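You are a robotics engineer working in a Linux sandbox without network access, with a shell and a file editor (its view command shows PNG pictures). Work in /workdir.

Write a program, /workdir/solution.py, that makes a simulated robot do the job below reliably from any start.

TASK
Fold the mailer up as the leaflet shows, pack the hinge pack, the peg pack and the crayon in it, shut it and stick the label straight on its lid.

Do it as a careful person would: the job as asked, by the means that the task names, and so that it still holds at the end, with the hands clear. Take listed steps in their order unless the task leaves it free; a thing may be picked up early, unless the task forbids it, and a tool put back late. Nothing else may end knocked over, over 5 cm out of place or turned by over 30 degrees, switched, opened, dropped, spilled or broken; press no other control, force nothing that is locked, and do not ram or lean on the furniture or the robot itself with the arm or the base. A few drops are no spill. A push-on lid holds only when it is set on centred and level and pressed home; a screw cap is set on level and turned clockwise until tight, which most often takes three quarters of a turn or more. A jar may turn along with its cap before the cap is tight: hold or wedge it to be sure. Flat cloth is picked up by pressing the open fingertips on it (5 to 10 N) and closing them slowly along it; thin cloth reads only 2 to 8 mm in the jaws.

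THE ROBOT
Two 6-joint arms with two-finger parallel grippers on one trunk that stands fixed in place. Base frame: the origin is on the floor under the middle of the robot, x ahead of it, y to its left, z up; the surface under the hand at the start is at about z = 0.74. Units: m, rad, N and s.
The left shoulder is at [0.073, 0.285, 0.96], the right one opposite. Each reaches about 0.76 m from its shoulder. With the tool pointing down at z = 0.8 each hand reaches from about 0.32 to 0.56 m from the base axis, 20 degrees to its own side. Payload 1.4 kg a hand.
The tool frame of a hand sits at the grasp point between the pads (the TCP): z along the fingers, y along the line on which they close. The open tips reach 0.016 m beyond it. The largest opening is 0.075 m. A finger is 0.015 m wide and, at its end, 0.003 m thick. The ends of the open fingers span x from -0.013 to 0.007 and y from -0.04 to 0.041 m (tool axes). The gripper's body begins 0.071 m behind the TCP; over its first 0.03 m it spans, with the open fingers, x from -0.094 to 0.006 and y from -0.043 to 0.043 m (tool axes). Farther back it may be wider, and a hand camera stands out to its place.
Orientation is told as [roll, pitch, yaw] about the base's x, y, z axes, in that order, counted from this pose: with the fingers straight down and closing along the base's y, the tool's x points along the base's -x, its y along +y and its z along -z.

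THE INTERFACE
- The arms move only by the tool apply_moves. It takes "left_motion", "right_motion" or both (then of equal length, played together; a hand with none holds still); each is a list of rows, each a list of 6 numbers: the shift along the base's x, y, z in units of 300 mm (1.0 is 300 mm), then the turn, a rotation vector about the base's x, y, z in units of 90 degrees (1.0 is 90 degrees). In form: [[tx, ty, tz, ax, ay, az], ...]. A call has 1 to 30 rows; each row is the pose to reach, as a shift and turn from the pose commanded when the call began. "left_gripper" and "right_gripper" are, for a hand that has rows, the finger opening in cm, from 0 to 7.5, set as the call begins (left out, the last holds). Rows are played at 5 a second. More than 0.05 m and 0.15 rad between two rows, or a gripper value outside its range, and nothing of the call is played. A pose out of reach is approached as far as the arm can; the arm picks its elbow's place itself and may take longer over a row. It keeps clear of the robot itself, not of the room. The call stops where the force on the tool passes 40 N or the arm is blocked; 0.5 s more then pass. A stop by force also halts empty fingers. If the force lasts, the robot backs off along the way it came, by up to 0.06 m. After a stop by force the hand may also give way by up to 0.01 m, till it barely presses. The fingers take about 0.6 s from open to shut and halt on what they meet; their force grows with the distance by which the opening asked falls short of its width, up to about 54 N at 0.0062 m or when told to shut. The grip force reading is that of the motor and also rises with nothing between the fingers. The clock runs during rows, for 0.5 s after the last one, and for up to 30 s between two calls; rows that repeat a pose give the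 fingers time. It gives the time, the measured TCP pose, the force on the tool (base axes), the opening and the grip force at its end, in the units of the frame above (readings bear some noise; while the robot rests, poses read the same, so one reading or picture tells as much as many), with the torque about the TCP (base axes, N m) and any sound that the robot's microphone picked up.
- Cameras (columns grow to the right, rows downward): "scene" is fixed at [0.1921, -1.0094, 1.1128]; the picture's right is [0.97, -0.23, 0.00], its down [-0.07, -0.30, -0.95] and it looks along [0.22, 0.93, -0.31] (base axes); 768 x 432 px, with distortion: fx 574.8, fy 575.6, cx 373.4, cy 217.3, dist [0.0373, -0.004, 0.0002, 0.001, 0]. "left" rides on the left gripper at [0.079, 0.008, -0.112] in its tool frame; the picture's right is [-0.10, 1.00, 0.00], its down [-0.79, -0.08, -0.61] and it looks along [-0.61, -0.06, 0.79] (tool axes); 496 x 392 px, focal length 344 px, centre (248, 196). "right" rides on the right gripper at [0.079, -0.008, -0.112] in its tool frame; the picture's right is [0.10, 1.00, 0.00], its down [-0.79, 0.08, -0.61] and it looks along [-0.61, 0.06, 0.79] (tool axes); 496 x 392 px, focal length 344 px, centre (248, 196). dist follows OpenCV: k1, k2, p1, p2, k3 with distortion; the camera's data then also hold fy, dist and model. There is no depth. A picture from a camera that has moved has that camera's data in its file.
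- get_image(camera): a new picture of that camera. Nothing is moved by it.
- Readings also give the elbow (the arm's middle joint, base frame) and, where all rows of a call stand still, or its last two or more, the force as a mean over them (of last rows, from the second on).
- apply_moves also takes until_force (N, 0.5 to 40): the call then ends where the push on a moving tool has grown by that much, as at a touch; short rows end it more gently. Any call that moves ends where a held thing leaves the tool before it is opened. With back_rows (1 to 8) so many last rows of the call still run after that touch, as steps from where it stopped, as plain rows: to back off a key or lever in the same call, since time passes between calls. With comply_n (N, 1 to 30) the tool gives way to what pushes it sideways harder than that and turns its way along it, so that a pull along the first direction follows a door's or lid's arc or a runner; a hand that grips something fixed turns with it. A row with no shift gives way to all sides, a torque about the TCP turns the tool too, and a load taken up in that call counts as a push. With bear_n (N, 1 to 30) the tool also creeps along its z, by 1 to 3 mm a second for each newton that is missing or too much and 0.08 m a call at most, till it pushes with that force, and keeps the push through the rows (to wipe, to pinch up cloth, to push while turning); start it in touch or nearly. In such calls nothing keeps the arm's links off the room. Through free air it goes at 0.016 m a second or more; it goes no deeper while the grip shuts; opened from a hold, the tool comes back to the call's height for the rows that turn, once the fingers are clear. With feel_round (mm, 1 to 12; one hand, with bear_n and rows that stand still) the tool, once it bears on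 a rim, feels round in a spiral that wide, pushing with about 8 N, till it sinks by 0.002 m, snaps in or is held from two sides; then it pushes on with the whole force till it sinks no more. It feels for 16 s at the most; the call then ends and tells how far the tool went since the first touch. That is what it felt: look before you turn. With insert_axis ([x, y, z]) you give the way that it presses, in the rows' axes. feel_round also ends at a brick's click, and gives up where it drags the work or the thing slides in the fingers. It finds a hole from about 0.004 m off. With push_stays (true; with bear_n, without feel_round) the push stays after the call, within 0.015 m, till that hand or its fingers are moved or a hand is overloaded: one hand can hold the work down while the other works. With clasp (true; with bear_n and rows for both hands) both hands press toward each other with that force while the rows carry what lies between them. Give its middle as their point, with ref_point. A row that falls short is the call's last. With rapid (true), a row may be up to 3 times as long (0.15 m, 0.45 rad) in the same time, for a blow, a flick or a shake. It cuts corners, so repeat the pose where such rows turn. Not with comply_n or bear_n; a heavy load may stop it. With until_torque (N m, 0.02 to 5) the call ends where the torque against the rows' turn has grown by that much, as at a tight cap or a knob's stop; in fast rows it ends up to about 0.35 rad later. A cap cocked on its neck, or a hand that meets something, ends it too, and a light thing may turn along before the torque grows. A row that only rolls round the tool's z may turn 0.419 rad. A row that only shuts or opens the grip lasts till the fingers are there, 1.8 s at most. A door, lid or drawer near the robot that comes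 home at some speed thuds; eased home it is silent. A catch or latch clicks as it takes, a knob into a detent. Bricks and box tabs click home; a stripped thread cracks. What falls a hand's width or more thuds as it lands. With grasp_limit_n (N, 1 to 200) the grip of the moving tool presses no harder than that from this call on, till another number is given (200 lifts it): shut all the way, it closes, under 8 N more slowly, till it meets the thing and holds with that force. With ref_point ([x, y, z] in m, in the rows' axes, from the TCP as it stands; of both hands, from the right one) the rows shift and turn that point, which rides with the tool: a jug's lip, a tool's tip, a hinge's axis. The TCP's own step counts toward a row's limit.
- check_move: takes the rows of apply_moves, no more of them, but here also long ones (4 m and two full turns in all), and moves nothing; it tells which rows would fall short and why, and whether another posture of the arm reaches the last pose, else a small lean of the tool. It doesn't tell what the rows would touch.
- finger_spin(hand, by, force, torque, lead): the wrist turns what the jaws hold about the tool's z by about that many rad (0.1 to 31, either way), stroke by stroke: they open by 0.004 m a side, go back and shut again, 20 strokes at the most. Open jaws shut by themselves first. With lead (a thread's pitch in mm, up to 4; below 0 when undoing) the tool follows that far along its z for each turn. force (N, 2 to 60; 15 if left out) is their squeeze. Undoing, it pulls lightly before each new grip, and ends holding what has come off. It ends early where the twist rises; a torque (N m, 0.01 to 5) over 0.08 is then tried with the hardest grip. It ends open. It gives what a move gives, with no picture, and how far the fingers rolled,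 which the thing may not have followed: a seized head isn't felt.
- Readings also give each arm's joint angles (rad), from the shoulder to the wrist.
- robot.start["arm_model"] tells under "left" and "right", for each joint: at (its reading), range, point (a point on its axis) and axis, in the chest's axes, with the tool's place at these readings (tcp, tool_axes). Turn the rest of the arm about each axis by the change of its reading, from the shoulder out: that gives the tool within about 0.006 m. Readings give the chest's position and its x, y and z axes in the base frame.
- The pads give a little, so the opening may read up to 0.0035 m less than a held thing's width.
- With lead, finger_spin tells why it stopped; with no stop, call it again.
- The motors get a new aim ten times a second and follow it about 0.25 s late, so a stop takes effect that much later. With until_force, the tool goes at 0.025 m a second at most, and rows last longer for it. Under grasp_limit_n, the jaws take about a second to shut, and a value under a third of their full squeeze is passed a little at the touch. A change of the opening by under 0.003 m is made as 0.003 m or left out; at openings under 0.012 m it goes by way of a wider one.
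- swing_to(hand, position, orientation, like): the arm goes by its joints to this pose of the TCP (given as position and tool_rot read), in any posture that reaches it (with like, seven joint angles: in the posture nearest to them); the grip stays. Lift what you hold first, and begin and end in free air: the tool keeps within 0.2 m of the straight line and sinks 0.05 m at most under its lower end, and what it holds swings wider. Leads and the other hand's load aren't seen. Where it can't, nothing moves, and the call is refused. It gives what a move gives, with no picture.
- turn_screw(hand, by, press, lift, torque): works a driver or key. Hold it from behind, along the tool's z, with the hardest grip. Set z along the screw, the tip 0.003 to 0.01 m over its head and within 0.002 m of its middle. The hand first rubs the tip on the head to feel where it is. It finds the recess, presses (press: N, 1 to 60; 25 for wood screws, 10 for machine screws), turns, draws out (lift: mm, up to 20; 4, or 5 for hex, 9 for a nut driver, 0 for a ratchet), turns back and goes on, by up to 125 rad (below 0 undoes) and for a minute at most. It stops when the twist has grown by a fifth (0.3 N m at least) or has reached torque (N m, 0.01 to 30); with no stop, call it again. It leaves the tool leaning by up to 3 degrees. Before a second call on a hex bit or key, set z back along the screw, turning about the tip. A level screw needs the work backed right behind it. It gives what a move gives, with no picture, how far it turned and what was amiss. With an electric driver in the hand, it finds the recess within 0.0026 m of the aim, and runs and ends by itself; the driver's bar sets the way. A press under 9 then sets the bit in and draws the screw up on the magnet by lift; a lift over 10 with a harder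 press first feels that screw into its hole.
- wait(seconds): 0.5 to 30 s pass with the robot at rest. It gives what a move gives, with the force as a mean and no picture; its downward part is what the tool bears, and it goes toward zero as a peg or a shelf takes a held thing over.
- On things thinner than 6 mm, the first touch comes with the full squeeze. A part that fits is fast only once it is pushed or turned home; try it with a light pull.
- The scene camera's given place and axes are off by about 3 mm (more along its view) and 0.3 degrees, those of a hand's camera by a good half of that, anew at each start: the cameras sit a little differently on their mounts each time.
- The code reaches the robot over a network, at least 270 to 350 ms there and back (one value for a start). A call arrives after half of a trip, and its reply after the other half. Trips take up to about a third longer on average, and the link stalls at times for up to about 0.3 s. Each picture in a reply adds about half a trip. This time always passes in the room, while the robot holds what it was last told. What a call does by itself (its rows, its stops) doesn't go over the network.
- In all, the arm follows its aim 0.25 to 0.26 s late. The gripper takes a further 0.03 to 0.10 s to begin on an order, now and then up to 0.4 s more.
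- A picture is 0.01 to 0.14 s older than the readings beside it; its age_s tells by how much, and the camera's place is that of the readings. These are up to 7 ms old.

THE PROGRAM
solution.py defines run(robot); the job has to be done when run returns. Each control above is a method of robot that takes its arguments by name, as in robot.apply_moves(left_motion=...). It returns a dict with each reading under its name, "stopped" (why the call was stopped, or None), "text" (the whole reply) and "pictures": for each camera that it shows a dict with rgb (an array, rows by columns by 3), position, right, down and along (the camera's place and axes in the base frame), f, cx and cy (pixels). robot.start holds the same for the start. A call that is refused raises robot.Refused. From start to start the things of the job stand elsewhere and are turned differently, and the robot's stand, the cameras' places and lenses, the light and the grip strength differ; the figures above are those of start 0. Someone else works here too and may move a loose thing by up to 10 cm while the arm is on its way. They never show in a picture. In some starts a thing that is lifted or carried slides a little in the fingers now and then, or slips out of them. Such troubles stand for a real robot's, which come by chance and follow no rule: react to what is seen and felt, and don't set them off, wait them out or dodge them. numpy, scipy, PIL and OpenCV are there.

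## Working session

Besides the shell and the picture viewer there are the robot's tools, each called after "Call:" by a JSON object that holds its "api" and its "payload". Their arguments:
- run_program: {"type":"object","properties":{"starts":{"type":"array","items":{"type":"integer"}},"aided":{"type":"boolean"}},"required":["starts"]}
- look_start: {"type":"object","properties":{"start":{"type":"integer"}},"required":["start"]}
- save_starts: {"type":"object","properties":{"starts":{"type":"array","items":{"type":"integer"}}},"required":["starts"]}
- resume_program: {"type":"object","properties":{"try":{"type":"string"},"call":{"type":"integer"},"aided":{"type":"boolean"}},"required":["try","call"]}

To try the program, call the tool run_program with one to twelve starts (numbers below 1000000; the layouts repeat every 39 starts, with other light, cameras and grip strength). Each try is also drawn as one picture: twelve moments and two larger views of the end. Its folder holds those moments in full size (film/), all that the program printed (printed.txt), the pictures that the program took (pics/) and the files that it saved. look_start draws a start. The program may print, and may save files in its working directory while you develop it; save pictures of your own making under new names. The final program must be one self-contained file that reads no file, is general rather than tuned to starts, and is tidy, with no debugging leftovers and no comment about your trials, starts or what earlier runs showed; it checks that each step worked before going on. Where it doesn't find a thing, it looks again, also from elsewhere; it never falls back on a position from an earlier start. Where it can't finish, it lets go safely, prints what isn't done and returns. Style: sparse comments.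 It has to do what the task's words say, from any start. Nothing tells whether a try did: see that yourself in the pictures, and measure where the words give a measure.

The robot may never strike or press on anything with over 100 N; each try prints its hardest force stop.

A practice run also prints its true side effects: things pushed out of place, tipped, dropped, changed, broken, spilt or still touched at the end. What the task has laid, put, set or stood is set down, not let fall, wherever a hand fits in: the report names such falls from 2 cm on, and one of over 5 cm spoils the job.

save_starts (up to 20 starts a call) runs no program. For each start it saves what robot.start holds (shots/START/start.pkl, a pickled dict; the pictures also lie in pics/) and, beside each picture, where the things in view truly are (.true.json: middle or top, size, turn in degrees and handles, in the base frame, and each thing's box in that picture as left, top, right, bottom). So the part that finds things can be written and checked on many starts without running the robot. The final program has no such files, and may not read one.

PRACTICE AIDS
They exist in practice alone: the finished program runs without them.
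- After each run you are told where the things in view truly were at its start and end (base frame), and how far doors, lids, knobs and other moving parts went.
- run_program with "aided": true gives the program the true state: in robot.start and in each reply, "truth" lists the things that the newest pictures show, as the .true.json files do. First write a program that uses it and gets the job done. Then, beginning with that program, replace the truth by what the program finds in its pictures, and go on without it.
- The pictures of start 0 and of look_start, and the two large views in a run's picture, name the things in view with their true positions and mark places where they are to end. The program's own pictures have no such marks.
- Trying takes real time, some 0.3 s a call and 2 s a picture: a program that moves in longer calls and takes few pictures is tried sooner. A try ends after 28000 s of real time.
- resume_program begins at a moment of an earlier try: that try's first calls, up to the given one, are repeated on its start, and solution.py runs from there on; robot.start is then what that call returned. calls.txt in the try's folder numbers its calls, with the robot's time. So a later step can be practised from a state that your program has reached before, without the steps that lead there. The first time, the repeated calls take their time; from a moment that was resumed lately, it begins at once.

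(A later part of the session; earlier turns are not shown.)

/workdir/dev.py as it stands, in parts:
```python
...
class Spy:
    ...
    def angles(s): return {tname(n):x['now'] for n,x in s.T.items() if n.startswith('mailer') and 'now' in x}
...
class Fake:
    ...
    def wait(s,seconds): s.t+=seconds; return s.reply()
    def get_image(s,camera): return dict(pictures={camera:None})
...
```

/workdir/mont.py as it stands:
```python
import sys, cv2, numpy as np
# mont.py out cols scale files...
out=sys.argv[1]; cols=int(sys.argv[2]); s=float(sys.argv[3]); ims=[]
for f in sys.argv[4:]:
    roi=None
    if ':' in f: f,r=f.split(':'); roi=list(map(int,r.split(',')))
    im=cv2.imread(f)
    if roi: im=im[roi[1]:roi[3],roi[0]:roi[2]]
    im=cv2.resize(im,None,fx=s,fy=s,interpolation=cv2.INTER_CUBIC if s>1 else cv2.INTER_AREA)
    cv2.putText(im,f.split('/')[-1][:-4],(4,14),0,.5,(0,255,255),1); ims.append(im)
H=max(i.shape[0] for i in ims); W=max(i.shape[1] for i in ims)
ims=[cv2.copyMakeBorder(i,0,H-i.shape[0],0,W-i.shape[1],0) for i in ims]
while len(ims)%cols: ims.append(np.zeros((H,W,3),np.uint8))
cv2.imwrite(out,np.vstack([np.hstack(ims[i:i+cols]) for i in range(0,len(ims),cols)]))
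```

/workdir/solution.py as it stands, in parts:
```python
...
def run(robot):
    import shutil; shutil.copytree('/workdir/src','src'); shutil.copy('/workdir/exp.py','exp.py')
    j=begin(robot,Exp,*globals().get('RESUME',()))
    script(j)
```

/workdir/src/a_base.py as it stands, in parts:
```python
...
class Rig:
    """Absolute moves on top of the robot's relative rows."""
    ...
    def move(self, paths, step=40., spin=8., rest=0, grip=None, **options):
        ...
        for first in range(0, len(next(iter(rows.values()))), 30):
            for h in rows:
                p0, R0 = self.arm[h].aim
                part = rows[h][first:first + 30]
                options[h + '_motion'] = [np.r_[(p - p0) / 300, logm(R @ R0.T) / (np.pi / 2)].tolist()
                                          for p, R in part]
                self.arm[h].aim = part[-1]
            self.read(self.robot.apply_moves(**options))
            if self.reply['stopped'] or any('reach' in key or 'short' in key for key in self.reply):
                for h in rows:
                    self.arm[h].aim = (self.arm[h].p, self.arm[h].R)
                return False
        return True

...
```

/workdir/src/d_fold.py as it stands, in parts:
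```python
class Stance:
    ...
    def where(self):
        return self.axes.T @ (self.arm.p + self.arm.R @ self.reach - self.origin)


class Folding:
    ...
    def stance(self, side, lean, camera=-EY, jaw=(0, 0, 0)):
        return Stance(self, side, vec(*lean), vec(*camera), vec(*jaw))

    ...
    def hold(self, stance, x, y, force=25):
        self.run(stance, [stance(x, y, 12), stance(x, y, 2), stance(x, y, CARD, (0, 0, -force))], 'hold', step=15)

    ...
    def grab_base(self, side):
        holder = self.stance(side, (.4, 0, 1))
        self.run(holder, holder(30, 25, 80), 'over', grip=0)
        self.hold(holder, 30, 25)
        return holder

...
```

Call:
{"api": "run_program", "payload": {"starts": [36,25], "aided": true}}

```text
start 36: the program ran to its end; ended at 121 s after 50 calls; force stops 0; side effects: none; picture: runs/015_start36/film.png
truly, at the start (base frame, m): mailer middle [0.348, 0.011, 0.741], turned -83.0 degrees; hinge pack middle [0.46, 0.251, 0.75], turned -120.0 degrees; mailer inside top [0.352, 0.012, 0.743], turned -83.0 degrees; peg pack middle [0.359, 0.314, 0.749], turned 60.0 degrees; crayon middle [0.468, -0.382, 0.749], turned -22.0 degrees; label middle [0.588, -0.335, 0.815], turned -99.0 degrees; mailer left outer wall middle [0.332, 0.138, 0.741], turned to -0.0 degrees (shut 90.0, open 0.0); mailer left wall top middle [0.328, 0.17, 0.741], turned to 0.0 degrees (shut 90.0, open 0.0); mailer left front ear middle [0.252, 0.119, 0.741], turned to -0.0 degrees (shut 90.0, open 0.0); mailer left inner wall middle [0.324, 0.202, 0.741], turned to 0.0 degrees (shut 90.0, open 0.0); mailer left back ear middle [0.414, 0.139, 0.741], turned to 0.0 degrees (shut 90.0, open 0.0); mailer front wall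 middle [0.266, 0.001, 0.741], turned to -0.0 degrees (shut 90.0, open 0.0); mailer right front ear middle [0.281, -0.116, 0.741], turned to -0.0 degrees (shut 90.0, open 0.0); mailer right wall top middle [0.367, -0.147, 0.741], turned to 0.0 degrees (shut 90.0, open 0.0); mailer right outer wall middle [0.363, -0.115, 0.741], turned to -0.0 degrees (shut 90.0, open 0.0); mailer right inner wall middle [0.371, -0.179, 0.741], turned to 0.0 degrees (shut 90.0, open 0.0)
truly, at the end (base frame, m): mailer middle [0.348, 0.011, 0.741], turned -83.0 degrees; hinge pack middle [0.46, 0.251, 0.75], turned -120.0 degrees; mailer inside top [0.352, 0.012, 0.743], turned -83.0 degrees; peg pack middle [0.359, 0.314, 0.749], turned 60.0 degrees; label middle [0.588, -0.335, 0.815], turned -99.0 degrees; mailer back wall middle [0.431, 0.022, 0.742], turned to 0.0 degrees (shut 90.0, open 0.0); mailer right outer wall middle [0.365, -0.115, 0.742], turned to 0.0 degrees (shut 90.0, open 0.0); mailer right back ear middle [0.445, -0.096, 0.743], turned to 3.1 degrees (shut 90.0, open 0.0); mailer left inner wall middle [0.324, 0.201, 0.742], turned to 0.5 degrees (shut 90.0, open 0.0); mailer front wall middle [0.266, 0.0, 0.742], turned to 0.1 degrees (shut 90.0, open 0.0); mailer left wall top middle [0.328, 0.17, 0.742], turned to 0.3 degrees (shut 90.0, open 0.0); mailer right wall top middle [0.369, -0.147, 0.742], turned to 0.3 degrees (shut 90.0, open 0.0); mailer right front ear middle [0.283, -0.117, 0.742], turned to 0.0 degrees (shut 90.0, open 0.0); mailer left outer wall middle [0.332, 0.138, 0.742], turned to 0.0 degrees (shut 90.0, open 0.0); mailer lid middle [0.511, 0.032, 0.741], turned to -0.0 degrees (shut 90.0, open 0.0); mailer right inner wall middle [0.373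, -0.179, 0.742], turned to 0.5 degrees (shut 90.0, open 0.0)
truly, parts that move: mailer left outer wall turns from 90 (shut) to 0 (open) degrees: -0 at the start, -0 to -0 on the way, 0 at the end; mailer left wall top turns from 90 (shut) to 0 (open) degrees: 0 at the start, 0 to 0.3 on the way, 0.3 at the end; mailer left front ear turns from 90 (shut) to 0 (open) degrees: -0 at the start, -0 to -0 on the way, 0 at the end; mailer left inner wall turns from 90 (shut) to 0 (open) degrees: 0 at the start, 0 to 0.5 on the way, 0.5 at the end; mailer left back ear turns from 90 (shut) to 0 (open) degrees: 0 at the start, 0 to 3.1 on the way, 3.1 at the end; mailer front wall turns from 90 (shut) to 0 (open) degrees: -0 at the start, -0 to 0.1 on the way, 0.1 at the end; mailer right front ear turns from 90 (shut) to 0 (open) degrees: -0 at the start, -0 to -0 on the way, 0 at the end; mailer right wall top turns from 90 (shut) to 0 (open) degrees: 0 at the start, 0 to 0.3 on the way, 0.3 at the end

start 25: the program ran to its end; ended at 118 s after 50 calls; force stops 0; side effects: none; picture: runs/015_start25/film.png
truly, at the start (base frame, m): mailer middle [0.401, -0.025, 0.741], turned -102.0 degrees; hinge pack middle [0.4, 0.317, 0.75], turned -66.0 degrees; mailer inside top [0.405, -0.026, 0.743], turned -102.0 degrees; peg pack middle [0.509, 0.283, 0.749], turned 38.0 degrees; crayon middle [0.332, -0.349, 0.749], turned -53.0 degrees; label middle [0.552, -0.335, 0.815], turned -100.0 degrees; mailer right wall top middle [0.368, -0.182, 0.741], turned to 0.0 degrees (shut 90.0, open 0.0); mailer right inner wall middle [0.361, -0.213, 0.741], turned to 0.0 degrees (shut 90.0, open 0.0); mailer left front ear middle [0.346, 0.108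, 0.741], turned to -0.0 degrees (shut 90.0, open 0.0); mailer right outer wall middle [0.375, -0.15, 0.741], turned to -0.0 degrees (shut 90.0, open 0.0); mailer right back ear middle [0.456, -0.158, 0.741], turned to 0.0 degrees (shut 90.0, open 0.0); mailer right front ear middle [0.297, -0.124, 0.741], turned to -0.0 degrees (shut 90.0, open 0.0); mailer left outer wall middle [0.428, 0.099, 0.741], turned to -0.0 degrees (shut 90.0, open 0.0); mailer left wall top middle [0.435, 0.131, 0.741], turned to 0.0 degrees (shut 90.0, open 0.0); mailer front wall middle [0.32, -0.008, 0.741], turned to 0.0 degrees (shut 90.0, open 0.0); mailer left inner wall middle [0.441, 0.162, 0.741], turned to 0.0 degrees (shut 90.0, open 0.0)
truly, at the end (base frame, m): mailer middle [0.401, -0.025, 0.742], turned -102.0 degrees; hinge pack middle [0.4, 0.317, 0.75], turned -66.0 degrees; mailer inside top [0.405, -0.026, 0.743], turned -102.0 degrees; peg pack middle [0.509, 0.283, 0.749], turned 38.0 degrees; crayon middle [0.332, -0.349, 0.749], turned -53.0 degrees; label middle [0.552, -0.335, 0.815], turned -100.0 degrees; mailer back wall middle [0.483, -0.043, 0.742], turned to 0.0 degrees (shut 90.0, open 0.0); mailer right outer wall middle [0.375, -0.15, 0.742], turned to 0.2 degrees (shut 90.0, open 0.0); mailer left inner wall middle [0.441, 0.162, 0.743], turned to 0.3 degrees (shut 90.0, open 0.0); mailer right back ear middle [0.456, -0.158, 0.742], turned to 0.0 degrees (shut 90.0, open 0.0); mailer left wall top middle [0.435, 0.131, 0.742], turned to 0.1 degrees (shut 90.0, open 0.0); mailer front wall middle [0.32, -0.008, 0.742], turned to 0.7 degrees (shut 90.0, open 0.0); mailer right wall top middle [0.368, -0.182, 0.742], turned to 1.0 degrees (shut 90.0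, open 0.0); mailer left outer wall middle [0.428, 0.099, 0.742], turned to 0.6 degrees (shut 90.0, open 0.0); mailer right front ear middle [0.297, -0.124, 0.742], turned to -0.0 degrees (shut 90.0, open 0.0); mailer lid middle [0.562, -0.06, 0.742], turned to -0.0 degrees (shut 90.0, open 0.0)
truly, parts that move: mailer right wall top turns from 90 (shut) to 0 (open) degrees: 0 at the start, 0 to 1 on the way, 1 at the end; mailer right inner wall turns from 90 (shut) to 0 (open) degrees: 0 at the start, 0 to 1.1 on the way, 1.1 at the end; mailer left front ear turns from 90 (shut) to 0 (open) degrees: -0 at the start, -0 to -0 on the way, -0 at the end; mailer right outer wall turns from 90 (shut) to 0 (open) degrees: -0 at the start, -0 to 0.2 on the way, 0.2 at the end; mailer right back ear turns from 90 (shut) to 0 (open) degrees: 0 at the start, 0 to 0 on the way, 0 at the end; mailer right front ear turns from 90 (shut) to 0 (open) degrees: -0 at the start, -0 to -0 on the way, -0 at the end; mailer left outer wall turns from 90 (shut) to 0 (open) degrees: -0 at the start, -0 to 7.7 on the way, 0.6 at the end; mailer left wall top turns from 90 (shut) to 0 (open) degrees: 0 at the start, 0 to 5.1 on the way, 0.1 at the end
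```

```bash
cd /workdir && ./lg 015_start36 1 150; grep -E 'img|==' runs/015_start25/log.txt
```

```text
/workdir/runs/015_start36
1 over t2 L(-31,24,79) d(-1,-1,-1) F(-0,-0,1) g0  M348,11,-83 
2 hold t5 L(-33,22,0) d(56,39,61) F(-1,-0,26) g0  M348,11,-83 
3 over t8 R(30,-101,57) d(-0,2,3) F(0,-1,-0) g45  M348,11,-83 
4 land t11 R(30,-101,-0) d(-0,1,3) F(-0,-0,0) g45  M348,11,-83 
5 press t13 R(29,-88,-2) d(1,-26,-6) F(0,-7,4) g45  M348,11,-83 
6 lift t16 R(25,-70,35) d(0,-7,-3) F(-1,1,-1) g45  M349,11,-83 
7 fold t21 R(37,2,15) d(1,-1,2) F(-0,-0,1) g45  M349,11,-83 
8 off t23 R(27,-35,83) d(-3,2,-1) F(-0,1,-1) g45  M349,11,-83 
9 img right M349,11,-83 
10 ear t27 R(132,-88,30) d(-3,0,2) F(-1,0,1) g0  M349,11,-83 
11 fold t32 R(64,-56,21) d(2,1,-0) F(0,0,-0) g0  M349,11,-83 
12 off t34 R(121,-28,77) d(1,-3,-3) F(1,-1,-1) g0  M349,11,-83 
13 img right M349,11,-83 
14 over t37 R(135,78,66) d(1,-0,1) F(-0,0,-0) g45  M349,11,-83 
15 land t39 R(133,80,5) d(-1,2,7) F(1,-1,4) g45  M349,11,-83 
16 press t41 R(117,78,5) d(25,7,10) F(5,1,6) g46  M349,11,-83 
17 lift t45 R(100,77,32) d(5,-1,-6) F(-0,-2,-0) g45  M348,11,-83 beR=3
18 fold t49 R(42,77,14) d(1,-1,4) F(0,-1,1) g45  M348,11,-83 beR=3
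19 off t51 R(81,81,71) d(-2,1,-3) F(-1,2,-1) g45  M348,11,-83 beR=3
20 img right M348,11,-83 beR=3
21 over t53 R(208,-2,75) d(-2,-2,0) F(0,1,0) g45  M348,11,-83 beR?=3
22 land t56 R(210,0,4) d(0,0,7) F(-0,1,5) g45  M348,11,-83 beR=3
23 press t58 R(195,-1,5) d(23,4,6) F(6,-0,6) g46  M348,11,-83 beR=3
24 lift t62 R(185,-2,34) d(7,-2,-6) F(1,0,-1) g45  M348,11,-83 beR=3
25 fold t65 R(128,-1,81) d(-0,-1,-3) F(-0,-0,-1) g45  M348,11,-83 beR=3
26 off t67 R(212,0,123) d(-1,0,-2) F(-0,0,-0) g45  M348,11,-83 beR?=3
27 img right M348,11,-83 beR?=3
28 up t70 L(-134,-38,99) d(1,2,-1) F(1,1,-0) g0  M348,11,-83 beR=3
29 over t72 R(31,24,82) d(1,-1,2) F(-1,1,-0) g0  M348,11,-83 beR=3
30 hold t76 R(31,22,1) d(-46,42,68) F(2,2,24) g0  M348,11,-83 beR=3
31 ear t78 L(-134,-87,31) d(1,1,3) F(-1,-0,1) g0  M348,11,-83 beR=3
32 fold t83 L(-63,-54,23) d(0,2,2) F(0,0,-0) g0  M348,11,-83 beR=3
33 off t85 L(-120,-24,77) d(0,1,-3) F(1,0,-2) g0  M348,11,-83 beR=3
34 img left M348,11,-83 beR=3
35 over t88 L(-134,77,66) d(0,-1,1) F(-1,-1,0) g44  M348,11,-83 beR=3
36 land t90 L(-134,78,4) d(-0,0,7) F(1,-1,6) g44  M348,11,-83 beR=3
37 press t92 L(-119,77,5) d(-24,-0,5) F(-6,0,5) g45  M348,11,-83 beR=3
38 lift t96 L(-102,81,35) d(-6,1,-4) F(-0,-2,0) g44  M348,11,-83 beL=3 beR=3
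39 fold t100 L(-42,77,13) d(-1,-2,2) F(-0,-1,0) g44  M348,11,-83 beL=3 beR=3
40 off t102 L(-81,81,72) d(2,1,-2) F(-0,2,-0) g44  M348,11,-83 beL=3 beR=3
41 img left M348,11,-83 beL=3 beR=3
42 over t104 L(-210,0,74) d(-0,0,-1) F(0,2,-0) g44  M348,11,-83 beL?=3 beR=3
43 land t107 L(-211,2,3) d(-1,2,6) F(-1,-0,9) g44  M348,11,-83 beL=3 beR=3
44 press t109 L(-194,1,5) d(-19,-1,2) F(-4,0,4) g45  M348,11,-83 beL=3 beR=3
45 lift t112 L(-184,3,37) d(-5,-0,-3) F(-1,-0,0) g44  M348,11,-83 beL=3 beR=3
46 fold t116 L(-129,-0,85) d(-0,-1,1) F(-0,-1,1) g44  M348,11,-83 beL=3 beR=3
47 off t118 L(-216,-1,123) d(-3,-1,-2) F(0,-0,-1) g44  M348,11,-83 beL?=3 beR=3
48 img left M348,11,-83 beL?=3 beR=3
49 up t120 R(33,19,80) d(2,-2,-0) F(-0,-0,-0) g0  M348,11,-83 beL?=3 beR=3
50 img scene M348,11,-83 beL?=3 beR=3
== prepared at call 50, real 308s
9 img right M401,-25,-102 
13 img right M401,-25,-102 
20 img right M401,-25,-102 
27 img right M401,-25,-102 
34 img left M401,-25,-102 
41 img left M401,-25,-102 beL=6
48 img left M401,-25,-102 beL?=6
50 img scene M401,-25,-102 beL?=6
== prepared at call 50, real 331s
```

```bash
cd /workdir && cat > exp.py <<'EOF'
class Exp(Folding):
    def sync(s):
        s.R,s.t=s.rig.robot.box()
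    def peek(s,*cams):
        for c in cams: s.rig.robot.get_image(camera=c)
        s.sync()
def script(j):
    j.sync(); spy=j.rig.robot
    H=j.grab_base(-1)
    out=open('res.txt','w')
    for tilt,push,w in ((12,7,0),(12,7,2),(12,13,0),(5,7,0),(25,7,0)):
        j.sync()
        P=j.stance(1,(0,-sin(tilt),cos(tilt)),EX,(0,-30,0)); e=-111.5
        j.run(P,[P(45,e-11,30),P(45,e-11,12),P(45,e-11,-8)],f'land',step=15,rest=1,grip=60); z0=P.where()[2]
        j.run(P,[P(45,e,z0,(0,push,-6))],'press',step=7,rest=1); w0=P.where()
        res=[]
        for dz in (3,6,9,12,15,18):
            j.run(P,[P(45,e+dz*dz/114,z0+dz,(0,push,0))],'lift',step=3)
            for k in range(1+(w>0)):
                if k: j.rig.wait(w)
                a=spy.angles()['front']; q=P.where()-w0; F=P.axes.T@P.arm.force
                res.append(f'[y{q[1]:.1f} z{q[2]:.1f} a{a:.1f} slip{q[2]-57.4*sin(a):.1f} F{F[1]:.0f},{F[2]:.0f}]')
            if q[1]>10: break
        j.run(P,[P(45,e-15,15)],'back')
        print((tilt,push,w),f'z0={z0:.1f} w0={w0}',*res,'set',spy.angles()['front'],file=out,flush=True)
        if spy.angles()['front']>1.5: break
EOF
echo
```

```text
(no output)
```

Call:
{"api": "run_program", "payload": {"starts": [25], "aided": true}}

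```text
start 25: the program ran to its end; ended at 74 s after 37 calls; force stops 0; side effects: sp box is still touched; picture: runs/016_start25/film.png
truly, at the start (base frame, m): mailer middle [0.401, -0.025, 0.741], turned -102.0 degrees; hinge pack middle [0.4, 0.317, 0.75], turned -66.0 degrees; mailer inside top [0.405, -0.026, 0.743], turned -102.0 degrees; peg pack middle [0.509, 0.283, 0.749], turned 38.0 degrees; crayon middle [0.332, -0.349, 0.749], turned -53.0 degrees; label middle [0.552, -0.335, 0.815], turned -100.0 degrees; mailer right wall top middle [0.368, -0.182, 0.741], turned to 0.0 degrees (shut 90.0, open 0.0); mailer right inner wall middle [0.361, -0.213, 0.741], turned to 0.0 degrees (shut 90.0, open 0.0); mailer left front ear middle [0.346, 0.108, 0.741], turned to -0.0 degrees (shut 90.0, open 0.0); mailer right outer wall middle [0.375, -0.15, 0.741], turned to -0.0 degrees (shut 90.0, open 0.0); mailer right back ear middle [0.456, -0.158, 0.741], turned to 0.0 degrees (shut 90.0, open 0.0); mailer right front ear middle [0.297, -0.124, 0.741], turned to -0.0 degrees (shut 90.0, open 0.0); mailer left outer wall middle [0.428, 0.099, 0.741], turned to -0.0 degrees (shut 90.0, open 0.0); mailer left wall top middle [0.435, 0.131, 0.741], turned to 0.0 degrees (shut 90.0, open 0.0); mailer front wall middle [0.32, -0.008, 0.741], turned to 0.0 degrees (shut 90.0, open 0.0); mailer left inner wall middle [0.441, 0.162, 0.741], turned to 0.0 degrees (shut 90.0, open 0.0)
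truly, at the end (base frame, m): mailer middle [0.408, -0.027, 0.741], turned -99.0 degrees; hinge pack middle [0.4, 0.317, 0.75], turned -66.0 degrees; mailer inside top [0.412, -0.027, 0.743], turned -99.0 degrees; peg pack middle [0.509, 0.283, 0.749], turned 38.0 degrees; crayon middle [0.332, -0.349, 0.749], turned -53.0 degrees; label middle [0.552, -0.335, 0.815], turned -100.0 degrees; mailer front wall middle [0.327, -0.013, 0.742], turned to 0.8 degrees (shut 90.0, open 0.0); mailer back wall middle [0.49, -0.04, 0.742], turned to 0.0 degrees (shut 90.0, open 0.0); mailer right front ear middle [0.309, -0.131, 0.742], turned to 0.0 degrees (shut 90.0, open 0.0); mailer left outer wall middle [0.429, 0.099, 0.742], turned to 0.1 degrees (shut 90.0, open 0.0); mailer left back ear middle [0.508, 0.077, 0.742], turned to 0.1 degrees (shut 90.0, open 0.0); mailer left wall top middle [0.434, 0.131, 0.742], turned to -0.0 degrees (shut 90.0, open 0.0); mailer left front ear middle [0.347, 0.103, 0.742], turned to 0.0 degrees (shut 90.0, open 0.0); mailer lid middle [0.571, -0.053, 0.742], turned to -0.0 degrees (shut 90.0, open 0.0); mailer right outer wall middle [0.388, -0.153, 0.742], turned to 0.1 degrees (shut 90.0, open 0.0); mailer left lid wing middle [0.588, 0.054, 0.742], turned to 0.0 degrees (shut 90.0, open 0.0)
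truly, parts that move: mailer right wall top turns from 90 (shut) to 0 (open) degrees: 0 at the start, 0 to 0 on the way, -0 at the end; mailer right inner wall turns from 90 (shut) to 0 (open) degrees: 0 at the start, 0 to 0 on the way, 0 at the end; mailer left front ear turns from 90 (shut) to 0 (open) degrees: -0 at the start, -0 to -0 on the way, 0 at the end; mailer right outer wall turns from 90 (shut) to 0 (open) degrees: -0 at the start, -0 to 0.1 on the way, 0.1 at the end; mailer right back ear turns from 90 (shut) to 0 (open) degrees: 0 at the start, 0 to 0 on the way, 0 at the end; mailer right front ear turns from 90 (shut) to 0 (open) degrees: -0 at the start, -0 to -0 on the way, 0 at the end; mailer left outer wall turns from 90 (shut) to 0 (open) degrees: -0 at the start, -0 to 0.1 on the way, 0.1 at the end; mailer left wall top turns from 90 (shut) to 0 (open) degrees: 0 at the start, 0 to 0 on the way, -0 at the end
```

```bash
cd /workdir && cat runs/016*/res.txt; tail -n1 runs/016*/log.txt
```

```text
(12, 7, 0) z0=0.8 w0=[  42.2 -106.8    0.3] [y0.4 z1.7 a1.0 slip0.7 F-7,-1] [y0.6 z3.7 a3.2 slip0.5 F-5,-1] [y0.6 z5.6 a4.9 slip0.7 F-5,-3] [y19.7 z14.3 a0.5 slip13.8 F0,-1] set 0.5
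(12, 7, 2) z0=0.4 w0=[  42.2 -106.7    0.1] [y0.2 z1.5 a0.9 slip0.6 F-4,-1] [y0.0 z1.2 a1.0 slip0.2 F-5,-1] [y0.5 z3.1 a2.7 slip0.4 F-4,-2] [y0.5 z3.0 a2.7 slip0.3 F-5,-1] [y0.5 z5.6 a5.2 slip0.4 F-5,-3] [y0.6 z5.6 a5.3 slip0.3 F-5,-2] [y18.1 z12.8 a0.5 slip12.3 F-0,-1] [y20.0 z14.0 a0.5 slip13.5 F-0,-0] set 0.5
(12, 13, 0) z0=0.3 w0=[  43.  -104.1    0.1] [y48.6 z15.9 a-0.0 slip15.9 F-0,-1] set -0.0
(5, 7, 0) z0=0.8 w0=[  43.5 -108.3    0.8] [y0.1 z1.2 a0.7 slip0.5 F-6,-1] [y0.2 z3.3 a2.8 slip0.5 F-4,-1] [y0.3 z5.6 a4.5 slip1.1 F-4,-2] [y24.4 z14.5 a0.7 slip13.8 F1,-0] set 0.7
(25, 7, 0) z0=-1.2 w0=[  42.6 -106.8   -1.3] [y0.4 z1.7 a1.4 slip0.3 F-4,-1] [y0.2 z4.1 a4.1 slip0.0 F-3,-2] [y15.6 z15.4 a0.8 slip14.6 F-2,0] set 0.8
37 back t74 R(44,-97,27) d(-1,2,-1) F(-2,1,-1) g60  M408,-27,-99 
```

```bash
cd /workdir && cat > exp.py <<'EOF'
class Exp(Folding):
    def sync(s):
        s.R,s.t=s.rig.robot.box()
    def peek(s,*cams):
        for c in cams: s.rig.robot.get_image(camera=c)
        s.sync()
def script(j):
    j.sync(); spy=j.rig.robot
    H=j.stance(-1,(.5,0,1)); j.run(H,H(10,25,80),grip=0); j.hold(H,10,25,30)
    out=open('res.txt','w')
    for tilt,push,down in ((15,8,25),(28,9,25),(15,12,25),(28,13,25)):
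        j.sync()
        P=j.stance(1,(0.,-sin(tilt),cos(tilt)),EX,(0,-15,0)); e=-111.5; x=45
        j.run(P,[P(x,e-11,30),P(x,e-11,12),P(x,e-11,-8)],f'land',step=15,rest=1,grip=30); z0=P.where()[2]
        j.run(P,[P(x,e,z0,(0,8,-6))],'press',step=7,rest=1); w0=P.where()
        j.run(P,[P(x,w0[1],z0,(0,push,-down))],'dig',step=10,rest=1); w1=P.where(); F1=P.axes.T@P.arm.force
        res=[]
        for dz in (-3,2,5,8,11,14,18,22,26,30,36):
            j.run(P,[P(x,w0[1]+max(dz,0)**2/114,z0+dz,(0,push,0))],'lift',step=5)
            a=spy.angles()['front']; q=P.where()-w0; F=P.axes.T@P.arm.force
            res.append(f'\n   {dz}: y{q[1]:.1f} z{q[2]:.1f} a{a:.1f} slip{q[2]-57.4*sin(a):.1f} F{F[1]:.1f},{F[2]:.1f}')
            if q[2]-57.4*sin(a)>6: break
        j.run(P,[P(x,e-15,15)],'back')
        print((tilt,push,down),f'z0={z0:.1f} w0={w0} w1={w1} F1={F1}',*res,'set',spy.angles()['front'],file=out,flush=True)
        if spy.angles()['front']>4: break
EOF
echo
```

```text
(no output)
```

Call:
{"api": "run_program", "payload": {"starts": [25], "aided": true}}

```text
start 25: the program ran to its end; ended at 74 s after 62 calls; force stops 0; side effects: sp box is still touched; picture: runs/017_start25/film.png
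truly, at the start (base frame, m): mailer middle [0.401, -0.025, 0.741], turned -102.0 degrees; hinge pack middle [0.4, 0.317, 0.75], turned -66.0 degrees; mailer inside top [0.405, -0.026, 0.743], turned -102.0 degrees; peg pack middle [0.509, 0.283, 0.749], turned 38.0 degrees; crayon middle [0.332, -0.349, 0.749], turned -53.0 degrees; label middle [0.552, -0.335, 0.815], turned -100.0 degrees; mailer right wall top middle [0.368, -0.182, 0.741], turned to 0.0 degrees (shut 90.0, open 0.0); mailer right inner wall middle [0.361, -0.213, 0.741], turned to 0.0 degrees (shut 90.0, open 0.0); mailer left front ear middle [0.346, 0.108, 0.741], turned to -0.0 degrees (shut 90.0, open 0.0); mailer right outer wall middle [0.375, -0.15, 0.741], turned to -0.0 degrees (shut 90.0, open 0.0); mailer right back ear middle [0.456, -0.158, 0.741], turned to 0.0 degrees (shut 90.0, open 0.0); mailer right front ear middle [0.297, -0.124, 0.741], turned to -0.0 degrees (shut 90.0, open 0.0); mailer left outer wall middle [0.428, 0.099, 0.741], turned to -0.0 degrees (shut 90.0, open 0.0); mailer left wall top middle [0.435, 0.131, 0.741], turned to 0.0 degrees (shut 90.0, open 0.0); mailer front wall middle [0.32, -0.008, 0.741], turned to 0.0 degrees (shut 90.0, open 0.0); mailer left inner wall middle [0.441, 0.162, 0.741], turned to 0.0 degrees (shut 90.0, open 0.0)
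truly, at the end (base frame, m): mailer middle [0.401, -0.026, 0.741], turned -102.0 degrees; hinge pack middle [0.4, 0.317, 0.75], turned -66.0 degrees; mailer inside top [0.405, -0.026, 0.743], turned -102.0 degrees; peg pack middle [0.509, 0.283, 0.749], turned 38.0 degrees; crayon middle [0.332, -0.349, 0.749], turned -53.0 degrees; label middle [0.552, -0.335, 0.815], turned -100.0 degrees; mailer back wall middle [0.483, -0.043, 0.741], turned to 0.0 degrees (shut 90.0, open 0.0); mailer right front ear middle [0.297, -0.125, 0.741], turned to 0.0 degrees (shut 90.0, open 0.0); mailer front wall middle [0.32, -0.008, 0.741], turned to -0.0 degrees (shut 90.0, open 0.0); mailer left outer wall middle [0.428, 0.099, 0.741], turned to 0.0 degrees (shut 90.0, open 0.0); mailer left back ear middle [0.506, 0.073, 0.741], turned to 0.0 degrees (shut 90.0, open 0.0); mailer right outer wall middle [0.375, -0.15, 0.741], turned to 0.0 degrees (shut 90.0, open 0.0); mailer lid middle [0.562, -0.06, 0.741], turned to -0.0 degrees (shut 90.0, open 0.0); mailer right back ear middle [0.456, -0.159, 0.741], turned to 0.0 degrees (shut 90.0, open 0.0); mailer left wall top middle [0.435, 0.131, 0.742], turned to -0.0 degrees (shut 90.0, open 0.0); mailer left front ear middle [0.346, 0.107, 0.741], turned to 0.0 degrees (shut 90.0, open 0.0)
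truly, parts that move: mailer right wall top turns from 90 (shut) to 0 (open) degrees: 0 at the start, 0 to 0 on the way, 0 at the end; mailer right inner wall turns from 90 (shut) to 0 (open) degrees: 0 at the start, 0 to 0 on the way, 0 at the end; mailer left front ear turns from 90 (shut) to 0 (open) degrees: -0 at the start, -0 to -0 on the way, 0 at the end; mailer right outer wall turns from 90 (shut) to 0 (open) degrees: -0 at the start, -0 to -0 on the way, 0 at the end; mailer right back ear turns from 90 (shut) to 0 (open) degrees: 0 at the start, 0 to 0 on the way, 0 at the end; mailer right front ear turns from 90 (shut) to 0 (open) degrees: -0 at the start, -0 to -0 on the way, 0 at the end; mailer left outer wall turns from 90 (shut) to 0 (open) degrees: -0 at the start, -0 to -0 on the way, 0 at the end; mailer left wall top turns from 90 (shut) to 0 (open) degrees: 0 at the start, 0 to 0 on the way, -0 at the end
```

```bash
cd /workdir && cat runs/017*/res.txt; tail -n1 runs/017*/log.txt
```

```text
(15, 8, 25) z0=68.0 w0=[ 67.3 -96.3  67. ] w1=[ 67.3 -96.3  67. ] F1=[0.8 0.7 0.5] 
   -3: y0.0 z0.0 a-0.0 slip0.0 F-0.5,0.2 
   2: y-0.0 z0.0 a-0.0 slip0.0 F0.3,0.5 
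   5: y0.1 z0.0 a-0.0 slip0.0 F0.7,0.1 
   8: y0.1 z0.0 a-0.0 slip0.0 F1.2,-0.4 
   11: y0.1 z0.0 a-0.0 slip0.0 F0.1,0.4 
   14: y0.1 z0.0 a-0.0 slip0.0 F0.0,0.4 
   18: y0.1 z0.0 a-0.0 slip0.0 F0.3,-0.5 
   22: y0.1 z0.0 a-0.0 slip0.0 F0.4,0.4 
   26: y0.1 z0.0 a-0.0 slip0.0 F-0.0,-0.2 
   30: y0.1 z0.0 a-0.0 slip0.0 F-0.3,0.0 
   36: y0.1 z0.0 a-0.0 slip0.0 F-0.8,-0.2 set -0.0
(28, 9, 25) z0=66.9 w0=[ 67.  -96.2  66.9] w1=[ 67.  -96.2  66.9] F1=[1.  0.5 0.5] 
   -3: y0.0 z0.0 a-0.0 slip0.0 F-0.7,-0.4 
   2: y0.0 z0.0 a-0.0 slip0.0 F-0.8,0.0 
   5: y0.0 z0.0 a-0.0 slip0.0 F-0.0,-0.2 
   8: y0.0 z0.0 a-0.0 slip0.0 F0.4,0.0 
   11: y0.0 z0.0 a-0.0 slip0.0 F-0.3,0.5 
   14: y-0.0 z0.0 a-0.0 slip0.0 F0.1,-0.4 
   18: y-0.0 z0.0 a-0.0 slip0.0 F0.2,0.3 
   22: y-0.0 z0.0 a-0.0 slip0.0 F-0.2,0.1 
   26: y-0.0 z0.0 a-0.0 slip0.0 F-0.5,-0.5 
   30: y-0.0 z0.0 a-0.0 slip0.0 F0.1,0.7 
   36: y-0.0 z-0.0 a-0.0 slip-0.0 F0.1,0.1 set -0.0
(15, 12, 25) z0=66.9 w0=[ 66.9 -96.3  66.9] w1=[ 66.9 -96.3  66.9] F1=[ 0.  -0.2 -0.4] 
   -3: y0.1 z0.0 a-0.0 slip0.0 F-0.2,1.0 
   2: y0.1 z0.0 a-0.0 slip0.0 F0.1,0.0 
   5: y0.4 z-0.4 a-0.0 slip-0.4 F0.5,1.1 
   8: y0.4 z-0.4 a-0.0 slip-0.4 F-0.9,0.2 
   11: y0.4 z-0.4 a-0.0 slip-0.4 F0.2,-0.2 
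   14: y0.3 z-0.5 a-0.0 slip-0.5 F-0.4,-0.3 
   18: y0.3 z-0.5 a-0.0 slip-0.5 F-0.9,-0.3 
   22: y0.3 z-0.5 a-0.0 slip-0.5 F-0.4,0.2 
   26: y0.3 z-0.5 a-0.0 slip-0.5 F-0.3,-0.5 
   30: y0.3 z-0.5 a-0.0 slip-0.5 F-0.7,0.7 
   36: y0.3 z-0.5 a-0.0 slip-0.5 F-1.2,-0.3 set -0.0
(28, 13, 25) z0=66.3 w0=[ 66.7 -96.   66.3] w1=[ 66.7 -96.   66.3] F1=[ 0.5 -0.3 -0.5] 
   -3: y0.0 z0.0 a-0.0 slip0.0 F0.0,1.3 
   2: y0.0 z0.0 a-0.0 slip0.0 F0.0,-0.2 
   5: y0.0 z0.0 a-0.0 slip0.0 F0.6,-0.5 
   8: y-0.1 z0.0 a-0.0 slip0.0 F-0.0,0.1 
   11: y-0.1 z0.0 a-0.0 slip0.0 F-0.3,-0.3 
   14: y-0.1 z0.0 a-0.0 slip0.0 F0.5,-0.3 
   18: y-0.1 z0.0 a-0.0 slip0.0 F-0.7,0.4 
   22: y-0.1 z-0.1 a-0.0 slip-0.1 F-0.1,-0.6 
   26: y-0.1 z-0.1 a-0.0 slip-0.1 F-0.1,0.5 
   30: y-0.1 z-0.1 a-0.0 slip-0.1 F0.4,0.0 
   36: y-0.1 z-0.1 a-0.0 slip-0.1 F0.8,0.0 set -0.0
62 back t74 R(71,-82,69) d(26,31,47) F(-1,-0,-1) g30  right hand out of reach, approached as far as the arm can: row 1 (row 1: the arm would meet the other arm; short by 0.022 m and 0.14 rad) M401,-26,-102 
```

```bash
cd /workdir && sed -i 's/H(10,25,80),grip=0); j.hold(H,10,25,30)/H(35,25,80),grip=0); j.hold(H,35,25,30)/; s/P=j.stance(1,(0.,-sin/P=j.stance(1,(0.05,-sin/' exp.py && sed -i "s/            if self.reply\['stopped'\] or any('reach' in key or 'short' in key for key in self.reply):/            if self.reply['stopped'] or any('out of reach' in key for key in self.reply):/" src/a_base.py && cat >> exp.py <<'EOF'
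_m=Rig.move
def move(s,*a,**k):
    if not _m(s,*a,**k): raise SystemExit('fell short')
    return True
Rig.move=move
EOF
```

```text
(no output)
```

Call:
{"api": "run_program", "payload": {"starts": [25], "aided": true}}

```text
start 25: the program ran to its end; ended at 68 s after 34 calls; force stops 0; side effects: sp box is still touched; picture: runs/018_start25/film.png
truly, at the start (base frame, m): mailer middle [0.401, -0.025, 0.741], turned -102.0 degrees; hinge pack middle [0.4, 0.317, 0.75], turned -66.0 degrees; mailer inside top [0.405, -0.026, 0.743], turned -102.0 degrees; peg pack middle [0.509, 0.283, 0.749], turned 38.0 degrees; crayon middle [0.332, -0.349, 0.749], turned -53.0 degrees; label middle [0.552, -0.335, 0.815], turned -100.0 degrees; mailer right wall top middle [0.368, -0.182, 0.741], turned to 0.0 degrees (shut 90.0, open 0.0); mailer right inner wall middle [0.361, -0.213, 0.741], turned to 0.0 degrees (shut 90.0, open 0.0); mailer left front ear middle [0.346, 0.108, 0.741], turned to -0.0 degrees (shut 90.0, open 0.0); mailer right outer wall middle [0.375, -0.15, 0.741], turned to -0.0 degrees (shut 90.0, open 0.0); mailer right back ear middle [0.456, -0.158, 0.741], turned to 0.0 degrees (shut 90.0, open 0.0); mailer right front ear middle [0.297, -0.124, 0.741], turned to -0.0 degrees (shut 90.0, open 0.0); mailer left outer wall middle [0.428, 0.099, 0.741], turned to -0.0 degrees (shut 90.0, open 0.0); mailer left wall top middle [0.435, 0.131, 0.741], turned to 0.0 degrees (shut 90.0, open 0.0); mailer front wall middle [0.32, -0.008, 0.741], turned to 0.0 degrees (shut 90.0, open 0.0); mailer left inner wall middle [0.441, 0.162, 0.741], turned to 0.0 degrees (shut 90.0, open 0.0)
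truly, at the end (base frame, m): mailer middle [0.414, -0.028, 0.741], turned -96.0 degrees; hinge pack middle [0.4, 0.317, 0.75], turned -66.0 degrees; mailer inside top [0.418, -0.028, 0.743], turned -96.0 degrees; peg pack middle [0.509, 0.283, 0.749], turned 38.0 degrees; crayon middle [0.332, -0.349, 0.749], turned -53.0 degrees; label middle [0.552, -0.335, 0.815], turned -100.0 degrees; mailer front wall middle [0.332, -0.019, 0.742], turned to 0.6 degrees (shut 90.0, open 0.0); mailer back wall middle [0.497, -0.037, 0.742], turned to 0.0 degrees (shut 90.0, open 0.0); mailer left outer wall middle [0.428, 0.099, 0.742], turned to 0.1 degrees (shut 90.0, open 0.0); mailer left back ear middle [0.508, 0.081, 0.742], turned to 0.1 degrees (shut 90.0, open 0.0); mailer right front ear middle [0.32, -0.137, 0.742], turned to 0.0 degrees (shut 90.0, open 0.0); mailer left wall top middle [0.431, 0.131, 0.742], turned to 0.0 degrees (shut 90.0, open 0.0); mailer left front ear middle [0.345, 0.099, 0.742], turned to 0.0 degrees (shut 90.0, open 0.0); mailer lid middle [0.578, -0.045, 0.742], turned to -0.0 degrees (shut 90.0, open 0.0); mailer left inner wall middle [0.434, 0.163, 0.742], turned to -0.0 degrees (shut 90.0, open 0.0); mailer left lid wing middle [0.59, 0.062, 0.742], turned to 0.0 degrees (shut 90.0, open 0.0)
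truly, parts that move: mailer right wall top turns from 90 (shut) to 0 (open) degrees: 0 at the start, 0 to 0 on the way, -0 at the end; mailer right inner wall turns from 90 (shut) to 0 (open) degrees: 0 at the start, 0 to 0 on the way, 0 at the end; mailer left front ear turns from 90 (shut) to 0 (open) degrees: -0 at the start, -0 to -0 on the way, 0 at the end; mailer right outer wall turns from 90 (shut) to 0 (open) degrees: -0 at the start, -0 to 0.1 on the way, 0.1 at the end; mailer right back ear turns from 90 (shut) to 0 (open) degrees: 0 at the start, 0 to 0 on the way, 0 at the end; mailer right front ear turns from 90 (shut) to 0 (open) degrees: -0 at the start, -0 to -0 on the way, 0 at the end; mailer left outer wall turns from 90 (shut) to 0 (open) degrees: -0 at the start, -0 to 0.1 on the way, 0.1 at the end; mailer left wall top turns from 90 (shut) to 0 (open) degrees: 0 at the start, 0 to 0 on the way, 0 at the end
```

```bash
cd /workdir && cat runs/018*/res.txt; tail -n1 runs/018*/log.txt
```

```text
(15, 8, 25) z0=-0.3 w0=[  44.  -105.8   -0.8] w1=[  45.3 -106.3   -2. ] F1=[-0.  -8.1 24. ] 
   -3: y0.6 z0.3 a0.1 slip0.2 F-9.1,2.2 
   2: y0.4 z0.8 a0.1 slip0.7 F-7.5,-1.3 
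   5: y0.6 z2.7 a2.0 slip0.7 F-7.2,-2.2 
   8: y0.5 z5.0 a4.3 slip0.7 F-6.1,-1.9 
   11: y21.7 z11.7 a0.6 slip11.1 F0.6,-0.4 set 0.6
(28, 9, 25) z0=-1.1 w0=[  44.5 -104.5   -1.6] w1=[  45.8 -105.5   -3.4] F1=[ -0.5 -11.   25.1] 
   -3: y1.2 z0.5 a0.3 slip0.2 F-7.9,1.0 
   2: y1.3 z0.9 a0.3 slip0.6 F-7.8,-0.1 
   5: y1.0 z3.1 a2.7 slip0.4 F-8.3,-1.1 
   8: y26.2 z16.6 a0.9 slip15.7 F0.1,-0.4 set 0.9
(15, 12, 25) z0=-0.7 w0=[  42.6 -106.5   -0.7] w1=[  43.7 -106.    -2.2] F1=[  0.1 -10.6  24.7] 
   -3: y7.8 z0.2 a0.1 slip0.1 F-9.0,0.1 
   2: y8.1 z1.3 a0.1 slip1.2 F-7.4,-0.3 
   5: y38.1 z12.9 a0.6 slip12.3 F0.5,-1.4 set 0.6
(28, 13, 25) z0=-1.9 w0=[  45.2 -105.7   -2. ] w1=[  46.7 -105.3   -3.5] F1=[  0.1 -14.2  23.5] 
   -3: y9.9 z1.5 a0.2 slip1.3 F-7.9,-0.1 
   2: y10.0 z3.1 a1.4 slip1.7 F-7.3,-2.4 
   5: y10.3 z5.4 a4.1 slip1.3 F-7.6,-2.1 
   8: y39.3 z24.3 a0.6 slip23.7 F-0.6,0.8 set 0.6
34 back t68 R(46,-111,21) d(1,2,-1) F(-2,0,-1) g30  M414,-28,-96 
```

```bash
cd /workdir && python3 mont.py v/a.png 2 1.3 runs/015_start36/pics/*right.png 2>/dev/null; ls runs/015_start36/pics runs/018_start25/film
```

```text
runs/015_start36/pics:
000_left.json
000_left.png
000_right.json
000_right.png
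000_scene.json
000_scene.png
013_right.json
013_right.png
018_right.json
018_right.png
028_right.json
028_right.png
037_right.json
037_right.png
047_left.json
047_left.png
057_left.json
057_left.png
066_left.json
066_left.png
068_scene.json
068_scene.png

runs/018_start25/film:
00_0s.png
01_6s.png
02_11s.png
03_19s.png
04_25s.png
05_31s.png
06_37s.png
07_44s.png
08_49s.png
09_55s.png
10_63s.png
11_68s.png
```

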